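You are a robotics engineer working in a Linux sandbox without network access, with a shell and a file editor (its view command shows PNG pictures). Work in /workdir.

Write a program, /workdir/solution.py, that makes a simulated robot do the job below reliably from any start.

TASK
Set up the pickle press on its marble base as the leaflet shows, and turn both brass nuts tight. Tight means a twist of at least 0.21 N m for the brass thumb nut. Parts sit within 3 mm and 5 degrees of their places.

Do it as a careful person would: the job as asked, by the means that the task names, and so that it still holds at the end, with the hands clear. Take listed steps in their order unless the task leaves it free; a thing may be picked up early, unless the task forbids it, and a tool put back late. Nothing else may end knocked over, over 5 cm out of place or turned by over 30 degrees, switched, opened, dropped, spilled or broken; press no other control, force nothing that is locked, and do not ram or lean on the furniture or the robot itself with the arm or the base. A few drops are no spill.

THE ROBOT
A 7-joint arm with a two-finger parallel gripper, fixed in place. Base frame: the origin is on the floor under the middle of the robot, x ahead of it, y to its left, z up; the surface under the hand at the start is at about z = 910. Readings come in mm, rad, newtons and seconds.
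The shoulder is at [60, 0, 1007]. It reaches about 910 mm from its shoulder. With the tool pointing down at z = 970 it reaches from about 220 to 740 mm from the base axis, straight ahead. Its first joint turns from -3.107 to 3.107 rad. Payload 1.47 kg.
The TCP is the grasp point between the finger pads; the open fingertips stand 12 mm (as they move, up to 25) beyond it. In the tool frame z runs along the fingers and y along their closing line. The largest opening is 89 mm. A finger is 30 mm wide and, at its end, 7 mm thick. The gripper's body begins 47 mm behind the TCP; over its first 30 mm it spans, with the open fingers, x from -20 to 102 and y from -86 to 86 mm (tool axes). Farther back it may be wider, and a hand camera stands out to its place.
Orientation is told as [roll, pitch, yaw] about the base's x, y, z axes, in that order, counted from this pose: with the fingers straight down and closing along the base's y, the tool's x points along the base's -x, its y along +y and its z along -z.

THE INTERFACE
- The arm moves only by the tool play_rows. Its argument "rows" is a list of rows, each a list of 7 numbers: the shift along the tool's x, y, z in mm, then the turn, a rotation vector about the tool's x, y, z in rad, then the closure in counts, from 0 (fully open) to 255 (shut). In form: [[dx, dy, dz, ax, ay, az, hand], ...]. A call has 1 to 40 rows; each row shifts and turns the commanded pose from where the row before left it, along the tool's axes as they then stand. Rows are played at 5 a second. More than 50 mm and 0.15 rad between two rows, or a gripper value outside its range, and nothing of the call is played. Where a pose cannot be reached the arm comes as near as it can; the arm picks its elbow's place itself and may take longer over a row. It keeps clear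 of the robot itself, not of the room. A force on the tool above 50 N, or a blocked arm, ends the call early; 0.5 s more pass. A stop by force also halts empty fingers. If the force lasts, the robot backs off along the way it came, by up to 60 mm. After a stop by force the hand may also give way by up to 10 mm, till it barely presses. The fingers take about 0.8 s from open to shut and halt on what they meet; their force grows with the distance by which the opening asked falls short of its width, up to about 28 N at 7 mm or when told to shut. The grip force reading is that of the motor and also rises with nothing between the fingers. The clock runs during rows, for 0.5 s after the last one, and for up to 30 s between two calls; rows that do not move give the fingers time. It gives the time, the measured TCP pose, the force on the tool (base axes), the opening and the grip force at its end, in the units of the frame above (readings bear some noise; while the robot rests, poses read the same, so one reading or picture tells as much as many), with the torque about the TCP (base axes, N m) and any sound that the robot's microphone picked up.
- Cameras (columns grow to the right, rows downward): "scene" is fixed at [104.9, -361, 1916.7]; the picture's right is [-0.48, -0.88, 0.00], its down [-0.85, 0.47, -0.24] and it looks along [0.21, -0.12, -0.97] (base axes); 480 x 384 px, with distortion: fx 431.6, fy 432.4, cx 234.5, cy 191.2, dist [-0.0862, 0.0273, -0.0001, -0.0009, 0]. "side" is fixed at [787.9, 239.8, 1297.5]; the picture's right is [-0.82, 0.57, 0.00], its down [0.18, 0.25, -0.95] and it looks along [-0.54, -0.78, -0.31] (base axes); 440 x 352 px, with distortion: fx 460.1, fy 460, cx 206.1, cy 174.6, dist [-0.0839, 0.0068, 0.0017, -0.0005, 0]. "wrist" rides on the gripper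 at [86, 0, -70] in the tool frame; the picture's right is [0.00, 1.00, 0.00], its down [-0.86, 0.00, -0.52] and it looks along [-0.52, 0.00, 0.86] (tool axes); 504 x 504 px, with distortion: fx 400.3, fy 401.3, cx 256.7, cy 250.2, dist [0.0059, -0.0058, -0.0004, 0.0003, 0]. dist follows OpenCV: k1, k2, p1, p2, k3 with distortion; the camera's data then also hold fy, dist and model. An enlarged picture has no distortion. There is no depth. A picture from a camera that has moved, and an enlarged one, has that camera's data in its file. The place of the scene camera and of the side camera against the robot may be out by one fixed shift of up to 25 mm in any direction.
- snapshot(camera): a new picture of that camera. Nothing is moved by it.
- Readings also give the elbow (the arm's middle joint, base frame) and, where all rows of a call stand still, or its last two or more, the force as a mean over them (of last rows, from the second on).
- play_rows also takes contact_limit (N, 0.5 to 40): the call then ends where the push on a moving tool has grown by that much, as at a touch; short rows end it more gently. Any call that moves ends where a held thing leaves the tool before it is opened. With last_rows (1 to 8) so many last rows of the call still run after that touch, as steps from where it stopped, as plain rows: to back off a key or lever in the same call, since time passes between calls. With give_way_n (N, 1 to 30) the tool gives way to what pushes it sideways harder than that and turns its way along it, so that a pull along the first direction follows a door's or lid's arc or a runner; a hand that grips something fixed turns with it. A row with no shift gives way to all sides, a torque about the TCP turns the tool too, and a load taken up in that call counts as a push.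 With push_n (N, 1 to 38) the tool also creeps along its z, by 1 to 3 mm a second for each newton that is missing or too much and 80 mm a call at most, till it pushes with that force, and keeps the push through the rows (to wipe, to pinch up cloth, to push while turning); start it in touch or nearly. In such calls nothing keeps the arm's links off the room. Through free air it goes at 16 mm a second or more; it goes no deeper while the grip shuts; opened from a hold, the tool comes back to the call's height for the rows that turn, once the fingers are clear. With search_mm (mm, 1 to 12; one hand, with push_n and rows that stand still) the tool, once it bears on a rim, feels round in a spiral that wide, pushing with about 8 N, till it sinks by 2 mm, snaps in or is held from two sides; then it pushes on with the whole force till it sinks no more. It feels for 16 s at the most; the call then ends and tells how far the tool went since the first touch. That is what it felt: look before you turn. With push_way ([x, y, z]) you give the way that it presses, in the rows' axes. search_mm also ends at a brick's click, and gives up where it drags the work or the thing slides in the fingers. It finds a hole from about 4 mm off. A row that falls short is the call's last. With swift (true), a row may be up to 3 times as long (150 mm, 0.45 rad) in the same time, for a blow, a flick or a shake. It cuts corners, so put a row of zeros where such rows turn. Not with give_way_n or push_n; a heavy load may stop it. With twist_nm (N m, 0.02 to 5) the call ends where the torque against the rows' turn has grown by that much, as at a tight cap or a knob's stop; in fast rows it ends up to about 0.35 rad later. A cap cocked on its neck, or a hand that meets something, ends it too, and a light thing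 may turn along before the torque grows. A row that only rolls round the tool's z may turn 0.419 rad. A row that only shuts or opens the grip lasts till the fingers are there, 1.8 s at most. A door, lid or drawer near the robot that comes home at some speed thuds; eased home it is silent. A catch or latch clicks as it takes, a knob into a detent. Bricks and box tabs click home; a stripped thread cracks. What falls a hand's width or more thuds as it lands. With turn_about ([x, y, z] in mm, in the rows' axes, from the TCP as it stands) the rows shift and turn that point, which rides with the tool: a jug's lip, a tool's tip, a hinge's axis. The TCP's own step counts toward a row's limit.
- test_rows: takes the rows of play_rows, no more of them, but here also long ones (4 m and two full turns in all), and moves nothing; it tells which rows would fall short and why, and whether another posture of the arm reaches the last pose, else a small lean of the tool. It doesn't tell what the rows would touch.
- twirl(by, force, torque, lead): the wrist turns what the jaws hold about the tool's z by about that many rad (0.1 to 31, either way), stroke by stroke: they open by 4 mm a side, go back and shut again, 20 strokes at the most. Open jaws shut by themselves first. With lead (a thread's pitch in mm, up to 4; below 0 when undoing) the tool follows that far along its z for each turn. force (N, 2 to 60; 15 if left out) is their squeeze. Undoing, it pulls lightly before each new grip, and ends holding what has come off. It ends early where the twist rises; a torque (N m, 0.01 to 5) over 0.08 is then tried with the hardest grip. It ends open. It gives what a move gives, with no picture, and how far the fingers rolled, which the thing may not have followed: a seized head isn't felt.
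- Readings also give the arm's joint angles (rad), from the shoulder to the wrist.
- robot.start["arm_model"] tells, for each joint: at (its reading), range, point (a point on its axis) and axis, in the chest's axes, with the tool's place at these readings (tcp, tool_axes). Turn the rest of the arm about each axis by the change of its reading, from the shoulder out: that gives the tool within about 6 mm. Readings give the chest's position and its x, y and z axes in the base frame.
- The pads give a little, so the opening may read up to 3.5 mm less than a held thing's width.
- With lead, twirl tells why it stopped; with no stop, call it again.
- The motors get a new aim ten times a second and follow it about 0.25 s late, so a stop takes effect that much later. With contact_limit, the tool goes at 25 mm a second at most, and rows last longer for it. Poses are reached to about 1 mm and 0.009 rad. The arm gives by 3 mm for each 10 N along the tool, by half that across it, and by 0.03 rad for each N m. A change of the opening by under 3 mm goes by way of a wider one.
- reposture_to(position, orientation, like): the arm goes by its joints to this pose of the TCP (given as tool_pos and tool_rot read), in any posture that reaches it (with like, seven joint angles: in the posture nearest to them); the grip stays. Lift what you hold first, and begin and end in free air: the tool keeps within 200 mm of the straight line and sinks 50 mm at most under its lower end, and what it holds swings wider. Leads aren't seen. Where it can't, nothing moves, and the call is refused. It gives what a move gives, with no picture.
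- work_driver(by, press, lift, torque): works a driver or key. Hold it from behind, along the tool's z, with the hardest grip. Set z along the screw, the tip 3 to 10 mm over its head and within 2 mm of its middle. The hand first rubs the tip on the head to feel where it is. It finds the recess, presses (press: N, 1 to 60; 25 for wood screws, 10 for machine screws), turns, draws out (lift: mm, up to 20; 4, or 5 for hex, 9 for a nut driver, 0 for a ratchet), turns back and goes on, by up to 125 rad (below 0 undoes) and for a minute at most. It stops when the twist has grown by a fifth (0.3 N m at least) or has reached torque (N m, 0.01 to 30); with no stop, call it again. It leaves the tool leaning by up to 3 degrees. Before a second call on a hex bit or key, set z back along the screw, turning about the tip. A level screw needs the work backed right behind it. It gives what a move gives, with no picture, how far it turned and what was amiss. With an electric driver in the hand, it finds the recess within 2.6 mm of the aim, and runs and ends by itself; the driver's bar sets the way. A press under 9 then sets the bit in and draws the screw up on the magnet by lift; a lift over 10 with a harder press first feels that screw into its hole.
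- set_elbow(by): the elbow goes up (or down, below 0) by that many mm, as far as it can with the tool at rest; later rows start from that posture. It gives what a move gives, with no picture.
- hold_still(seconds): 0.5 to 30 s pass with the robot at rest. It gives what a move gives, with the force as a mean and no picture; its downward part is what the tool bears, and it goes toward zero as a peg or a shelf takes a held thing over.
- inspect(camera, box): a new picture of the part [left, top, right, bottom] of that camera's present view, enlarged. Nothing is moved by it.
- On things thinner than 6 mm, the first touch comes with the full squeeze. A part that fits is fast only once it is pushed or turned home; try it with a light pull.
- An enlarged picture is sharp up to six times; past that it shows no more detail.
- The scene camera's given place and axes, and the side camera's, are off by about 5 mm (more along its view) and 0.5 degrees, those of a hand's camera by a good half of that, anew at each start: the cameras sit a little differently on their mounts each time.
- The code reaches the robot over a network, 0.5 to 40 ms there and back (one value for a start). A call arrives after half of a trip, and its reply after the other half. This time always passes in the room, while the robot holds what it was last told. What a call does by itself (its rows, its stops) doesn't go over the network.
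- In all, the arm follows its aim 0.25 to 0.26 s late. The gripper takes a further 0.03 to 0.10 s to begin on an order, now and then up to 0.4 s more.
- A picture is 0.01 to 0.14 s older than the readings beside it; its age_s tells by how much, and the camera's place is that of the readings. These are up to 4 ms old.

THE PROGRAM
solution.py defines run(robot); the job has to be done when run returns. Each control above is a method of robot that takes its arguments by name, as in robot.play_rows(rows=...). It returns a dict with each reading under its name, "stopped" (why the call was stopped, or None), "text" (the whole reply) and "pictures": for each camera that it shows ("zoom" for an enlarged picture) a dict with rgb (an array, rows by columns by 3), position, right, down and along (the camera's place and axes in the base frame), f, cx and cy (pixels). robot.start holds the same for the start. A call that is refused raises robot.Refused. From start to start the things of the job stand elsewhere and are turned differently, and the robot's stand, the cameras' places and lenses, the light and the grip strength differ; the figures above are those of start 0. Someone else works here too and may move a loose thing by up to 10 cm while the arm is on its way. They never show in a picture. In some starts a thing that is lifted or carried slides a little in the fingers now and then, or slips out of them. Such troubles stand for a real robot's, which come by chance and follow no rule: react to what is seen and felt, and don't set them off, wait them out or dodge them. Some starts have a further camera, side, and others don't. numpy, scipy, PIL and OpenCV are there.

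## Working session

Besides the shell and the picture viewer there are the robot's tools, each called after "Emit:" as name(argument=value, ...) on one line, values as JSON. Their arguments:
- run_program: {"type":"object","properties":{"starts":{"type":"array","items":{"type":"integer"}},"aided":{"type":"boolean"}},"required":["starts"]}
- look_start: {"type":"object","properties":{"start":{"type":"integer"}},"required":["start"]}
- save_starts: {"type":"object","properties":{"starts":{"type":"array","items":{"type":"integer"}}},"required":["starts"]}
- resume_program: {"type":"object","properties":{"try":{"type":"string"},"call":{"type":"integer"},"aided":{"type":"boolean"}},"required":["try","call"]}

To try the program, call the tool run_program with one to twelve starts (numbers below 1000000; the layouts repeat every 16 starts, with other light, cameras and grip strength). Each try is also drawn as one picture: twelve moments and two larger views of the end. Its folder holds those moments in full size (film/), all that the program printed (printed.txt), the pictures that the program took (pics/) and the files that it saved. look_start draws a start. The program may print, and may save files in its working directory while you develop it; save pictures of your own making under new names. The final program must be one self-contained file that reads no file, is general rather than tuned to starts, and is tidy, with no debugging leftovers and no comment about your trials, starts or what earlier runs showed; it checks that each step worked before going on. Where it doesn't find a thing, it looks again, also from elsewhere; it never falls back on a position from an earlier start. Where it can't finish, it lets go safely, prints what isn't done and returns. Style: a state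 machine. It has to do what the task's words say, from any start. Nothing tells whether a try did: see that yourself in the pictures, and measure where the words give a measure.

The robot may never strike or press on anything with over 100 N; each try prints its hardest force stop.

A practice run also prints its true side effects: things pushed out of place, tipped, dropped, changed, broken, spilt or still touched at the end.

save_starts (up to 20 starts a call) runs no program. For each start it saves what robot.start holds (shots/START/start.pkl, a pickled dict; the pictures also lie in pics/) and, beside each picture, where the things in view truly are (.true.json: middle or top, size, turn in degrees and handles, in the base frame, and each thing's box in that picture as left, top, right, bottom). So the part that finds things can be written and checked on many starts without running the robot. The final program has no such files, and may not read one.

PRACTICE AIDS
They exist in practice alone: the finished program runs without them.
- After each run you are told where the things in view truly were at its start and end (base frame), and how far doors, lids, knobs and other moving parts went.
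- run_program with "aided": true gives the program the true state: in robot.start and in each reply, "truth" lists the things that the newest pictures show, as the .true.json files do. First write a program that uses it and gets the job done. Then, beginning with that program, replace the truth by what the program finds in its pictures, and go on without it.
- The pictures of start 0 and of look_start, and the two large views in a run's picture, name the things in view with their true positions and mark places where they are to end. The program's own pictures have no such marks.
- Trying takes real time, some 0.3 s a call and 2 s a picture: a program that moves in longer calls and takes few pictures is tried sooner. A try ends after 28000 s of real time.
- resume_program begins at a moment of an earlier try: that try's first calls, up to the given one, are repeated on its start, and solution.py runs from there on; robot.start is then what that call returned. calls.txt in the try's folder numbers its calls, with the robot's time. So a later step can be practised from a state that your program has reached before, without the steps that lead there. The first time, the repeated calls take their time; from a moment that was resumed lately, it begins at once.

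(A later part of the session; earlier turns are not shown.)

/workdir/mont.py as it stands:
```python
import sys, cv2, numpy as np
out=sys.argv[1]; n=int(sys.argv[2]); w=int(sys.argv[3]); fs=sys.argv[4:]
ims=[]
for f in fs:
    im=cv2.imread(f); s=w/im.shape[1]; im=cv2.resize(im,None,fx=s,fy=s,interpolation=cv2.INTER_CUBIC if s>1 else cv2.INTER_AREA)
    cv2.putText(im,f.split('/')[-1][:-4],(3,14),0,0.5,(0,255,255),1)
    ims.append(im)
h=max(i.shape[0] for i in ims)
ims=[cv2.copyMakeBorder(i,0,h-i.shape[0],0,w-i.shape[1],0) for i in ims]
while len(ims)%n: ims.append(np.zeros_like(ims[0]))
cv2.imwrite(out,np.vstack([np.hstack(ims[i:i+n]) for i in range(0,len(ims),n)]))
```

View /tmp/m.png

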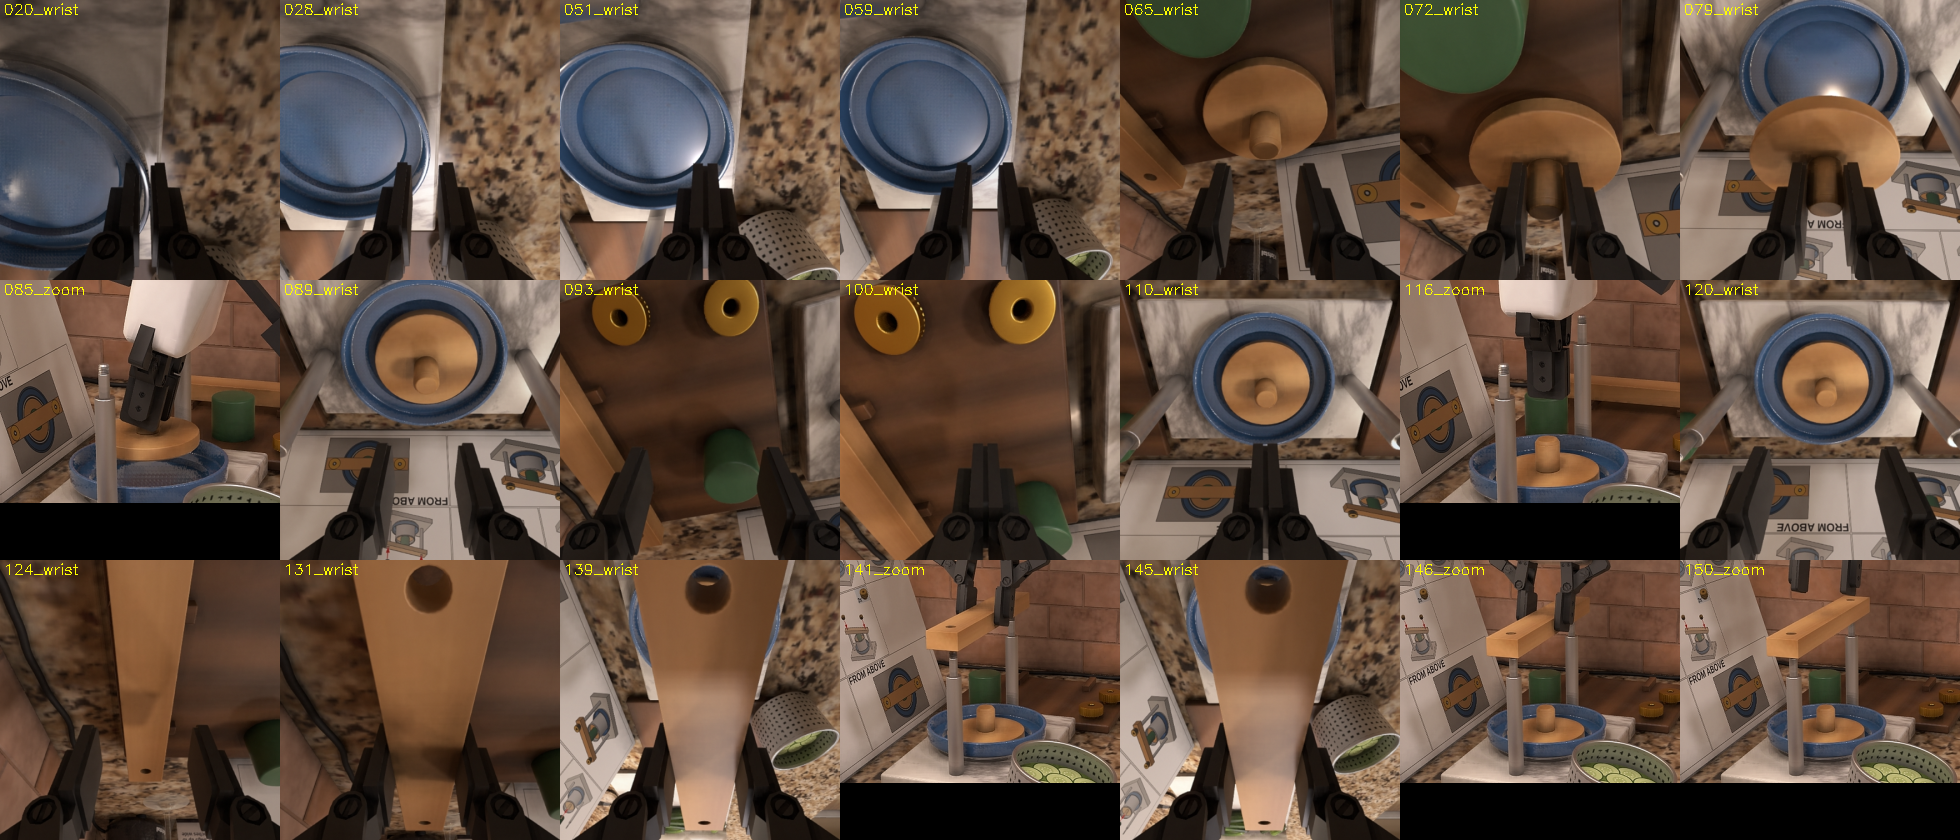

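```bash
cd /workdir && ls . dev runs shots/0 shots/0/pics && cat dev/lib0.py && cat dev/vis0.py
```

```text
.:
dev
mont.py
pics
runs
shots
solution.py
start0

dev:
e1.py
e2.py
e3.py
e4.py
e5.py
e6.py
e7.py
e8.py
lib0.py
vis0.py

runs:
002_start3
003_start3
004_start3
005_start3
006_start3
007_start3
008_start3
009_start3
010_start3
011_start6
012_start3

shots/0:
pics
start.pkl

shots/0/pics:
000_scene.json
000_scene.png
000_scene.true.json
000_side.json
000_side.png
000_side.true.json
000_wrist.json
000_wrist.png
000_wrist.true.json
import numpy as np, pickle, cv2
from scipy.spatial.transform import Rotation as Rot
R0=np.diag([-1.,1.,-1.])
def orient(yaw,lean=0.0):
    return Rot.from_euler('z',yaw).as_matrix()@Rot.from_euler('y',-lean).as_matrix()@R0
class Arm:
    def __init__(s,robot):
        s.r=robot; s.last=robot.start; s.hand=0; s.log=[]; s.cp=s.p; s.cR=s.R
    @property
    def p(s): return np.array(s.last['tool_pos'],float)
    @property
    def R(s): return Rot.from_euler('xyz',s.last['tool_rot']).as_matrix()@R0
    def rows(s,p,R,step=40,turn=0.14):
        p0,Ra=s.cp,s.cR
        w=Rot.from_matrix(Ra.T@R).as_rotvec()
        n=int(max(1,np.ceil(np.linalg.norm(p-p0)/step),np.ceil(np.linalg.norm(w)/turn)))
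        out=[]
        for i in range(n):
            Ri=Ra@Rot.from_rotvec(w*i/n).as_matrix()
            out.append([*map(float,Ri.T@(p-p0)/n),*map(float,w/n),s.hand])
        return out
    def play(s,rows,**k):
        s.last=s.r.play_rows(rows=rows,**k)
        for w in rows: s.cp=s.cp+s.cR@w[:3]; s.cR=s.cR@Rot.from_rotvec(w[3:6]).as_matrix()
        if s.last['stopped'] or 'push_n' in k: s.cp=s.p
        elif np.linalg.norm(s.cp-s.p)>4 or Rot.from_matrix(s.R@s.cR.T).magnitude()>0.02:
            print('RESYNC',np.round(s.p-s.cp,1),s.last['text'][:200].replace('\n','|')); s.cp=s.p; s.cR=s.R
        return s.last
    def move(s,p,R=None,step=40,turn=0.14,still=1,quiet=False,**k):
        p=np.array(p,float); R=s.cR if R is None else R
        rows=s.rows(p,R,step,turn)+[[0,0,0,0,0,0,s.hand]]*still
        while rows:
            r=s.play(rows[:40],**k); rows=rows[40:]
            if r['stopped']: break
        if not quiet: print('move',np.round(p,1),'err',np.round(s.p-p,1),np.round(Rot.from_matrix(s.R@R.T).as_rotvec(),3),'q',r['joint angles'],'F',r['wrist_force'],'w',r['width'],r['stopped'],list(r.get('pictures',{})))
        return r
    def grip(s,h,n=1):
        s.hand=h; r=s.play([[0,0,0,0,0,0,h]]*n); print('grip',h,r['width'],r['gripper_force'],r['wrist_force'],r['stopped']); return r
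    def snap(s,cam='wrist',box=None,tag=''):
        r=s.r.snapshot(camera=cam) if box is None else s.r.inspect(camera=cam,box=[int(b) for b in box])
        pic=r['pictures'][cam if box is None else 'zoom']
        s.log.append(dict(tag=tag,cam=cam,pic=pic,p=s.p,R=s.R,truth=r.get('truth'),width=s.last['width'],q=s.last['joint angles']))
        return pic
    def save(s,name='log.pkl'):
        pickle.dump(s.log,open(name,'wb'))
def project(pic,P):
    d=np.asarray(P,float)-pic['position']
    z=d@pic['along']
    return np.stack([pic['cx']+pic['f']*(d@pic['right'])/z,pic['cy']+pic.get('fy',pic['f'])*(d@pic['down'])/z],-1)
rad=np.radians
def hop(a,p,yaw,lean=0,z=1120,**k):
    p=np.array(p,float)
    y0=getattr(a,'yaw',0.0)
    if a.p[2]<z-5: a.move([*a.p[:2],z],quiet=True)
    n=int(abs(rad(yaw)-y0)//1.5)+1
    p0=a.p
    for i in range(1,n+1):
        pi=p0+(p-p0)*i/n; pi[2]=max(pi[2],z)
        a.move(pi,orient(y0+(rad(yaw)-y0)*i/n,rad(lean)),quiet=True)
    a.yaw=rad(yaw)
    return a.move(p,orient(rad(yaw),rad(lean)),**k)
def wrist_pic(a):
    R=a.R
    return dict(position=a.p+R@[86,0,-70.],right=R@[0,1.,0],down=R@[-.856,0,-.517],along=R@[-.517,0,.856],f=400.3,cx=256.7,cy=250.2)
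def zoom(a,P,mm,tag='',cam='wrist'):
    pic=wrist_pic(a) if cam=='wrist' else a.r.start['pictures'][cam]
    c=project(pic,P); s=max(20,mm*pic['f']/((np.array(P)-pic['position'])@pic['along']))
    W,H=(504,504) if cam=='wrist' else pic['rgb'].shape[1::-1]
    s=min(s,min(W,H)/2-1)
    c=np.clip(c,s,[W-1-s,H-1-s])
    return a.snap(cam,[c[0]-s,c[1]-s,c[0]+s,c[1]+s],tag=tag)
def look(a,T,yaw,lean,d,z=1120):
    R=orient(rad(yaw),rad(lean))
    along=R@np.array([-0.517,0,0.856]); cam=np.array(T)-d*along
    hop(a,cam-R@np.array([86,0,-70.]),yaw,lean,z=z)
def counts(w): return int(round(255*(1-w/88.9)))
def tip(w): return 12+np.sqrt(55**2-(35.465-(88.9-w)/2)**2)-42.04
def tr(a,names=None):
    r=a.r.snapshot(camera='scene')
    for t in r['truth']:
        if names and any(n in t['name'] for n in names): print('   truth',t['name'],t['centre'],t.get('yaw'),'tilt',t.get('tilt'),t.get('foot_top_z'))
    return r['truth']
def weigh(a,s=1.0):
    r=a.r.hold_still(seconds=s); a.last=r; print('  weigh',r['mean force'],r['wrist_torque'],r['width'],r['gripper_force'],r['tool_pos'],[l for l in r['text'].split('\n') if 'sound' in l]); return r
def down(a,d,limit=3,step=2):
    n=int(np.ceil(d/step)); v=a.R.T@[0,0,-d/n]
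    r=a.play([[*map(float,v),0,0,0,a.hand]]*n,contact_limit=limit); print('down',r['tool_pos'],r['wrist_force'],r['wrist_torque'],r['stopped'],r['time_s'],[l for l in r['text'].split('\n') if 'sound' in l]); return r
def Y(yaw): return np.array([-np.sin(rad(yaw)),np.cos(rad(yaw)),0])
def Z(z): return np.array([0,0,z])

def settle(a,g):
    for i in range(3):
        e=g-a.p
        if np.hypot(*e[:2])<0.6: break
        a.move(a.cp+e*[1,1,0],quiet=True)
    print('settled',np.round(a.p-g,1))
import pickle, numpy as np, cv2
from scipy.spatial.transform import Rotation as Rot
from scipy.optimize import least_squares
from scipy import ndimage as ndi
np.set_printoptions(precision=3,suppress=True,linewidth=200)
class V:
    def __init__(s,pic,x=np.zeros(6)):
        s.rgb=pic['rgb']; A=np.stack([pic['right'],pic['down'],pic['along']],1)
        s.C=pic['position']+A@x[:3]; s.A=A@Rot.from_rotvec(x[3:6]).as_matrix()
        s.K=np.array([[pic['f'],0,pic['cx']],[0,pic.get('fy',pic['f']),pic['cy']],[0,0,1]]); s.d=np.array(pic.get('dist',np.zeros(5)),float)
    def project(s,P):
        P=np.asarray(P,float); c=(P-s.C)@s.A; x,y=c[...,0]/c[...,2],c[...,1]/c[...,2]; r=x*x+y*y
        k1,k2,p1,p2,k3=s.d; g=1+r*(k1+r*(k2+r*k3))
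        return np.stack([(x*g+2*p1*x*y+p2*(r+2*x*x))*s.K[0,0]+s.K[0,2],(y*g+p1*(r+2*y*y)+2*p2*x*y)*s.K[1,1]+s.K[1,2]],-1)
    def rays(s,uv):
        n=cv2.undistortPoints(np.float64(uv).reshape(-1,1,2),s.K,s.d).reshape(-1,2)
        return np.c_[n,np.ones(len(n))]@s.A.T
    def hit(s,uv,z):
        d=s.rays(uv); return s.C+d*((z-s.C[2])/d[:,2])[:,None]
def calib(pics):
    sift=cv2.SIFT_create(contrastThreshold=0.02); F=[]
    for p in pics:
        k,d=sift.detectAndCompute(cv2.cvtColor(p['rgb'],cv2.COLOR_RGB2GRAY),None); F.append((np.array([q.pt for q in k])-0.25,d))
    M=[]
    for i in range(len(pics)):
      for j in range(i):
        m=cv2.BFMatcher().knnMatch(F[i][1],F[j][1],k=2)
        ij=np.array([(a.queryIdx,a.trainIdx) for a,b in m if a.distance<0.8*b.distance])
        if len(ij)<10: continue
        ri,rj=F[i][0][ij[:,0]],F[j][0][ij[:,1]]
        a=V(pics[i]).hit(ri,910); b=V(pics[j]).hit(rj,910)
        ok=np.linalg.norm(a-b,axis=1)<20
        if ok.sum()<30: continue
        H,inl=cv2.findHomography(a[ok,:2],b[ok,:2],cv2.RANSAC,1.0); inl=inl.ravel()>0
        M.append((i,j,ri[ok][inl][::3],rj[ok][inl][::3]))
    def res(x):
        v=[V(p,x) for p in pics]
        return np.concatenate([(v[i].hit(a,910)-v[j].hit(b,910))[:,:2].ravel() for i,j,a,b in M])
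    s=least_squares(res,np.zeros(6),loss='soft_l1',f_scale=0.5,x_scale=[1,1,1,.003,.003,.003])
    print('calib',s.x[:3],s.x[3:]*1000,np.std(s.fun))
    return s.x
def sample(img,uv):
    return cv2.remap(img,uv[...,0].astype('f4'),uv[...,1].astype('f4'),cv2.INTER_LINEAR,borderMode=cv2.BORDER_REPLICATE)
def circle(c,r,n=120):
    t=np.linspace(0,2*np.pi,n,endpoint=False); return np.array(c)+r*np.stack([np.cos(t),np.sin(t),0*t],1)
def fit_circle(views,c,r,free=(0,1,2,3),win=(6,4,3,2),vis=None):
    x=np.array([*c,r],float)
    for w in win:
        obs=[]
        for v in views:
            img=cv2.GaussianBlur(np.sqrt(v.rgb.astype('f4')),(0,0),0.8)
            uv=v.project(circle(x[:3],x[3])); t=np.roll(uv,-1,0)-np.roll(uv,1,0); n=np.stack([t[:,1],-t[:,0]],1); n/=np.linalg.norm(n,axis=1)[:,None]
            s=np.arange(-w,w+.01,0.25); pr=sample(img,uv[:,None]+s[None,:,None]*n[:,None]); g=np.linalg.norm(np.gradient(ndi.gaussian_filter1d(pr,2,axis=1),axis=1),axis=2)
            k=g.argmax(1); ok=(k>0)&(k<len(s)-1)&(uv>3).all(1)&(uv<500).all(1)
            obs.append((v,uv+s[k][:,None]*n,n,ok*np.minimum(1,g.max(1)/np.median(g.max(1)))))
        def res(y):
            z=x.copy(); z[list(free)]=y
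            return np.concatenate([((v.project(circle(z[:3],z[3]))-e)*n).sum(1)*w for v,e,n,w in obs])
        s=least_squares(res,x[list(free)],loss='cauchy',f_scale=1.0); x[list(free)]=s.x
    return x,np.median(np.abs(s.fun))
def draw(v,circles,scale=2):
    im=cv2.resize(v.rgb[:,:,::-1],None,fx=scale,fy=scale,interpolation=cv2.INTER_CUBIC)
    for c in circles:
        P=circle(c[:3],c[3],60) if np.ndim(c)==1 else c
        for u in v.project(P):
            cv2.circle(im,tuple(int(k) for k in np.round((u+.5)*scale-.5)),1,(0,0,255),-1)
    return im
def cloud(views):
    sift=cv2.SIFT_create(contrastThreshold=0.008); F=[]
    for v in views:
        k,d=sift.detectAndCompute(cv2.cvtColor(v.rgb,cv2.COLOR_RGB2GRAY),None); r=v.rays(np.array([q.pt for q in k])-0.25); F.append((r/np.linalg.norm(r,axis=1)[:,None],d))
    out=[]
    for i in range(len(views)):
      for j in range(i):
        m=cv2.BFMatcher().knnMatch(F[i][1],F[j][1],k=2)
        ij=np.array([(a.queryIdx,a.trainIdx) for a,b in m if a.distance<0.8*b.distance])
        a,b=F[i][0][ij[:,0]],F[j][0][ij[:,1]]; w=views[j].C-views[i].C; c=(a*b).sum(1)
        s=((a@w)-c*(b@w))/(1-c*c); t=(c*(a@w)-(b@w))/(1-c*c)
        P,Q=views[i].C+a*s[:,None],views[j].C+b*t[:,None]
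        ok=(np.linalg.norm(P-Q,axis=1)<3)&(c<0.995)&(s>100)&(t>100)
        out.append((P+Q)[ok]/2)
    return np.vstack(out)
```

```bash
cd /workdir && cat dev/e7.py && cat shots/0/pics/000_scene.true.json | head -150
```

```text
def run(robot):
    a=Arm(robot)
    B=np.array([389.3,-501.7,0]); u=np.array([-1,-1,0])/2**.5
    for name,c,rr,top,depth,y1,y2,zt in (('drip',[594.2,-370,0],62.2,946,13,-15,45,958),('basket',[472,-330,0],44,988,15,0,45,1005)):
        g=np.array(c)+rr*Y(y1)+Z(top-depth+24.4)
        a.hand=counts(14); hop(a,g+Z(30),y1,z=1090,quiet=True); a.move(g+Z(5),step=10,quiet=True); down(a,14,step=1); dz=a.p[2]-top; a.grip(255,3)
        a.move(a.cp+Z(15),step=3); weigh(a); tr(a,[name])
        g=B+rr*Y(y2)+Z(zt+dz)
        a.move([420,-300,1090 if name=='drip' else 1080]); hop(a,[300,-380,1080],y2,z=1080); a.move([*g[:2],1060]); a.move(g+Z(12)); settle(a,g+Z(12)); weigh(a); a.snap(tag=name+'h'); tr(a,[name])
        down(a,25,step=1); weigh(a)
        a.grip(counts(14),2); a.move(a.cp+Z(40),step=10); tr(a,[name]); a.snap(tag=name+'e')
    for name,c,ztip,w,y1,lean,y2,zt in (('plate',[312.5,-672.2,0],940,19,-69,15,-45,1028),('block',[248.5,-615.7,0],942,42,-60,0,-45,1045)):
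        R=orient(rad(y1),rad(lean))
        g=np.array(c)+Z(ztip+8)-R[:,2]*(tip(w)-8)
        if name=='plate': y1=-60; R=orient(rad(y1),rad(lean)); g=np.array(c)+Z(ztip+8)-R[:,2]*(tip(w)-8)
        a.hand=counts(w+16); hop(a,g+Z(40),y1,lean,z=1110); a.snap(tag=name+'a'); a.move(g,step=10); a.grip(255,3)
        a.move(a.cp+Z(15),step=3); weigh(a); tr(a,[name]); a.snap(tag=name+'l')
        R=orient(rad(y2),rad(lean)); g=B+Z(ztip+8-922+zt-10)-R[:,2]*(tip(w)-8)
        a.move(a.cp+[-20,70,70]); a.move([230,-420,1100]); hop(a,g,y2,lean,z=1090); settle(a,g); weigh(a); a.snap(tag=name+'h'); tr(a,[name])
        down(a,45); weigh(a); tr(a,[name]); zoom(a,B+Z(1020),90,cam='side')
        a.grip(counts(w+14),2); a.move(a.cp+Z(50),step=10); tr(a,[name]); a.snap(tag=name+'e')
    y1=-45; lean=15; R=orient(rad(y1),rad(lean)); c=np.array([196.2,-694.2,0])
    g=c+Z(940)-R[:,2]*(tip(32)-8)
    a.hand=counts(48); hop(a,g+Z(40),y1,lean,z=1100); a.snap(tag='bara'); a.move(g,step=10); a.grip(255,3)
    a.move(a.cp+Z(15),step=3); weigh(a); tr(a,['cross']); a.snap(tag='barl')
    a.move(a.cp+[0,80,130])
    y2=45; R=orient(rad(y2),rad(lean)); g=B+Z(1066+10)-R[:,2]*(tip(32)-8)
    hop(a,g,y2,lean,z=1100); settle(a,g); weigh(a); a.snap(tag='barh'); tr(a,['cross']); zoom(a,B+Z(1020),120,cam='side')
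    down(a,45); weigh(a); tr(a,['cross']); a.snap(tag='bard'); zoom(a,B+Z(1020),120,cam='side')
    a.grip(counts(46),2); a.move(a.cp+Z(40),step=10); tr(a,['cross']); zoom(a,B+Z(1020),120,cam='side')
    a.save()
{"time_s": 0.0, "things": [{"name": "press base", "centre": [389.0, -502.0, 985.0], "size": [220.0, 145.0, 150.0], "yaw": -135.0, "tilt": 0, "foot_top_z": [910.0, 1060.0], "box": [168, 123, 273, 204]}, {"name": "drip dish", "centre": [584.0, -340.0, 934.0], "size": [130.0, 130.0, 24.0], "yaw": -143.0, "tilt": 0, "foot_top_z": [922.0, 946.0], "box": [98, 99, 152, 150]}, {"name": "cucumber basket", "centre": [469.0, -283.0, 955.0], "size": [93.0, 93.0, 66.0], "yaw": -143.0, "tilt": 0, "foot_top_z": [922.0, 988.0], "box": [98, 150, 145, 195]}, {"name": "wooden pressing plate", "centre": [278.0, -688.0, 940.0], "size": [84.0, 84.0, 37.0], "yaw": -138.0, "tilt": 0, "foot_top_z": [922.0, 959.0], "box": [294, 149, 329, 183]}, {"name": "green pressing block", "centre": [217.0, -628.0, 942.0], "size": [42.0, 42.0, 40.0], "yaw": -138.0, "tilt": 0, "foot_top_z": [922.0, 962.0], "box": [294, 187, 314, 208]}, {"name": "cross bar", "centre": [161.0, -704.0, 939.0], "size": [216.0, 32.0, 18.0], "yaw": -48.0, "tilt": 0, "foot_top_z": [930.0, 948.0], "box": [323, 159, 363, 250]}, {"name": "brass thumb nut", "centre": [199.0, -560.0, 930.0], "size": [30.0, 30.0, 16.0], "yaw": -138.0, "tilt": 0, "foot_top_z": [922.0, 938.0], "box": [275, 213, 289, 226]}, {"name": "brass thumb nut", "centre": [153.0, -601.0, 930.0], "size": [30.0, 30.0, 16.0], "yaw": -138.0, "tilt": 0, "foot_top_z": [922.0, 938.0], "box": [300, 221, 314, 235]}, {"name": "dish board", "centre": [531.0, -316.0, 916.0], "size": [170.0, 220.0, 12.0], "yaw": -143.0, "tilt": 0, "foot_top_z": [910.0, 922.0], "box": [76, 113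, 178, 204]}]}
```

View /workdir/start0/pics/000_scene.png

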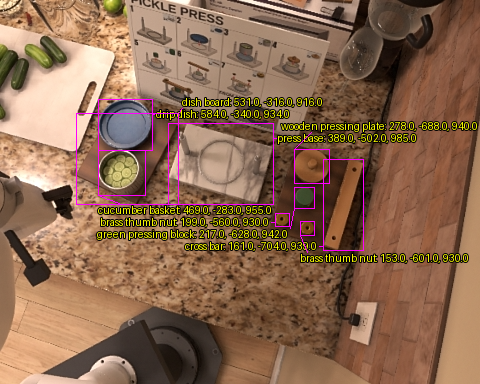

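```bash
cd /workdir && python mont.py pics/m_scene_a.png 3 640 $(for i in 0 1 2 5 6 7; do echo shots/$i/pics/000_scene.png; done) && python mont.py pics/m_scene_b.png 3 640 $(for i in 9 11 12 13 14 15; do echo shots/$i/pics/000_scene.png; done) && python - <<'E'
import pickle
for s in range(16):
    d=pickle.load(open(f'shots/{s}/start.pkl','rb'))
    print(s,list(d['pictures']),d['tool_pos'],d['joint angles'],d['pictures']['scene']['position'],d['pictures']['scene']['along'].round(2),d['pictures']['scene']['rgb'].shape, d['chest position'])
print(d.keys()); print(d['arm_model']); print(d['text'])
E
```

```text
0 ['scene', 'wrist', 'side'] [346.3, -156.0, 1247.3] [-0.632, -0.326, 0.091, 1.536, 0.031, 1.93, 2.608] [ 104.9 -361.  1916.7] [ 0.21 -0.12 -0.97] (384, 480, 3) [0.1, 0.1, 1007.1]
1 ['scene', 'wrist', 'side'] [46.9, -317.0, 1262.7] [-1.613, -0.318, 0.0, 1.478, 0.0, 1.981, 1.529] [  10.8 -406.2 1887. ] [ 0.34 -0.01 -0.94] (384, 480, 3) [-0.0, 0.0, 1006.9]
2 ['scene', 'wrist', 'side'] [16.2, -391.0, 1224.2] [-1.637, -0.15, -0.038, 1.45, -0.007, 1.841, 1.463] [ 205.  -216.7 1889.1] [ 0.12 -0.23 -0.97] (384, 480, 3) [0.0, 0.0, 1007.1]
3 ['scene', 'wrist', 'side'] [462.6, -185.5, 1188.2] [-0.443, -0.033, 0.01, 1.436, 0.0, 1.738, 2.709] [  67.5 -220.1 1857.5] [ 0.3  -0.25 -0.92] (384, 480, 3) [-0.1, 0.1, 1007.0]
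4 ['scene', 'wrist', 'side'] [-79.8, -383.3, 1195.0] [-1.915, -0.148, -0.005, 1.539, 0.0, 1.751, 1.222] [ 293.7 -171.5 1923.6] [-0.04 -0.25 -0.97] (384, 480, 3) [0.0, -0.0, 1007.1]
5 ['scene', 'wrist', 'side'] [254.3, -297.8, 1248.7] [-0.991, -0.229, 0.0, 1.445, 0.0, 1.923, 2.149] [ 210.5 -371.7 1921.3] [ 0.11  0.06 -0.99] (384, 480, 3) [0.0, -0.0, 1006.8]
6 ['scene', 'wrist', 'side'] [168.7, 352.8, 1248.9] [1.248, -0.183, 0.019, 1.401, 0.003, 1.923, -1.874] [  44.1  241.6 2223.2] [ 0.28  0.04 -0.96] (384, 480, 3) [-0.1, 0.0, 1007.0]
7 ['scene', 'wrist', 'side'] [256.9, -295.6, 1225.9] [-0.977, -0.272, -0.005, 1.564, 0.0, 1.852, 2.159] [ 225.2 -290.  1923.3] [ 0.09 -0.08 -0.99] (384, 480, 3) [0.1, 0.1, 1007.0]
8 ['scene', 'wrist', 'side'] [329.6, -235.7, 1194.7] [-0.607, -0.314, -0.082, 1.696, -0.026, 1.758, 2.45] [  14.1 -463.1 1873.6] [ 0.36 -0.03 -0.93] (384, 480, 3) [-0.1, -0.1, 1007.1]
9 ['scene', 'wrist', 'side'] [238.2, -316.3, 1159.0] [-1.004, -0.34, -0.042, 1.829, -0.014, 1.653, 2.098] [ 300.2 -617.1 1887.3] [ 0.02  0.26 -0.96] (384, 480, 3) [0.1, -0.0, 1006.9]
10 ['scene', 'wrist', 'side'] [311.9, -73.9, 1176.1] [-1.576, -0.934, 0.557, 1.944, 0.487, 2.004, 2.136] [ 256.2 -183.3 1915.3] [ 0.09 -0.26 -0.96] (384, 480, 3) [0.1, 0.2, 1007.0]
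11 ['scene', 'wrist', 'side'] [182.9, -399.5, 1219.7] [-1.211, -0.073, -0.058, 1.382, -0.003, 1.831, 1.873] [ 201.3 -727.1 1885.2] [ 0.04  0.33 -0.94] (384, 480, 3) [-0.1, -0.1, 1007.1]
12 ['scene', 'wrist', 'side'] [362.3, -214.3, 1237.3] [-0.628, -0.201, 0.01, 1.457, 0.002, 1.885, 2.524] [ 199.5   57.4 1888.1] [ 0.27 -0.09 -0.96] (384, 480, 3) [-0.3, 0.0, 1007.0]
13 ['scene', 'wrist', 'side'] [87.2, -426.3, 1182.7] [-1.503, -0.099, -0.005, 1.525, 0.0, 1.714, 1.634] [ 177.1 -261.1 1905.6] [ 0.03 -0.2  -0.98] (384, 480, 3) [-0.0, 0.0, 1006.9]
14 ['scene', 'wrist', 'side'] [-70.3, -367.2, 1232.7] [-1.909, -0.147, -0.003, 1.417, 0.0, 1.869, 1.23] [ -14.2 -103.4 2222.2] [ 0.28 -0.26 -0.93] (384, 480, 3) [0.0, -0.0, 1006.8]
15 ['scene', 'wrist', 'side'] [371.2, -124.0, 1234.0] [-1.777, -0.621, 0.764, 1.545, 0.466, 2.028, 2.246] [ 406.1  274.5 1886. ] [ 0.02 -0.3  -0.95] (384, 480, 3) [-0.3, -0.0, 1007.0]
dict_keys(['stopped', 'text', 'time_s', 'tool_pos', 'tool_rot', 'wrist_force', 'wrist_torque', 'width', 'gripper_force', 'joint angles', 'elbow', 'chest position', 'chest axes', 'pictures', 'arm_model'])
{'at': [-1.77605, -0.62151, 0.76411, 1.54374, 0.46565, 2.02877, 2.24641], 'range': [[-3.05433, 3.05433], [-2.02458, 2.05949], [-3.05433, 3.05433], [-0.05236, 3.15905], [-3.05433, 3.05433], [-1.65806, 3.10669], [-3.05433, 3.05433]], 'point': [[60.0, 0.0, 0.0], [60.0, 0.0, 0.0], [94.8, 167.0, 238.2], [124.1, 129.4, 260.3], [324.1, -64.7, 473.8], [324.1, -64.7, 473.8], [371.6, -124.0, 376.8]], 'axis': [[0.0, 0.0, 1.0], [0.979, -0.2039, 0.0], [0.1187, 0.57, 0.813], [0.8215, 0.4035, -0.4028], [0.5607, -0.7001, 0.4422], [0.7806, 0.6251, -0.0001], [0.0, -0.0001, -1.0]], 'slides': [False, False, False, False, False, False, False], 'tcp': [371.6, -124.1, 227.0], 'tool_axes': [[-1.0,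 0.0003, 0.0], [0.0003, 1.0, -0.0001], [0.0, -0.0001, -1.0]]}
time_s: 0.0
tool_pos: [371.2, -124.0, 1234.0]
tool_rot: [0.0, 0.0, 0.0]
wrist_force: [-0.1, -0.3, 0.0]
wrist_torque: [-0.01, -0.04, 0.02]
width: 88.8
gripper_force: 0.1
joint angles: [-1.777, -0.621, 0.764, 1.545, 0.466, 2.028, 2.246]
elbow: [123.8, 129.0, 1267.9]
chest position: [-0.3, -0.0, 1007.0]
chest axes: [[1.0, -0.0002, 0.0], [0.0002, 1.0, 0.0], [0.0, 0.0, 1.0]]
```

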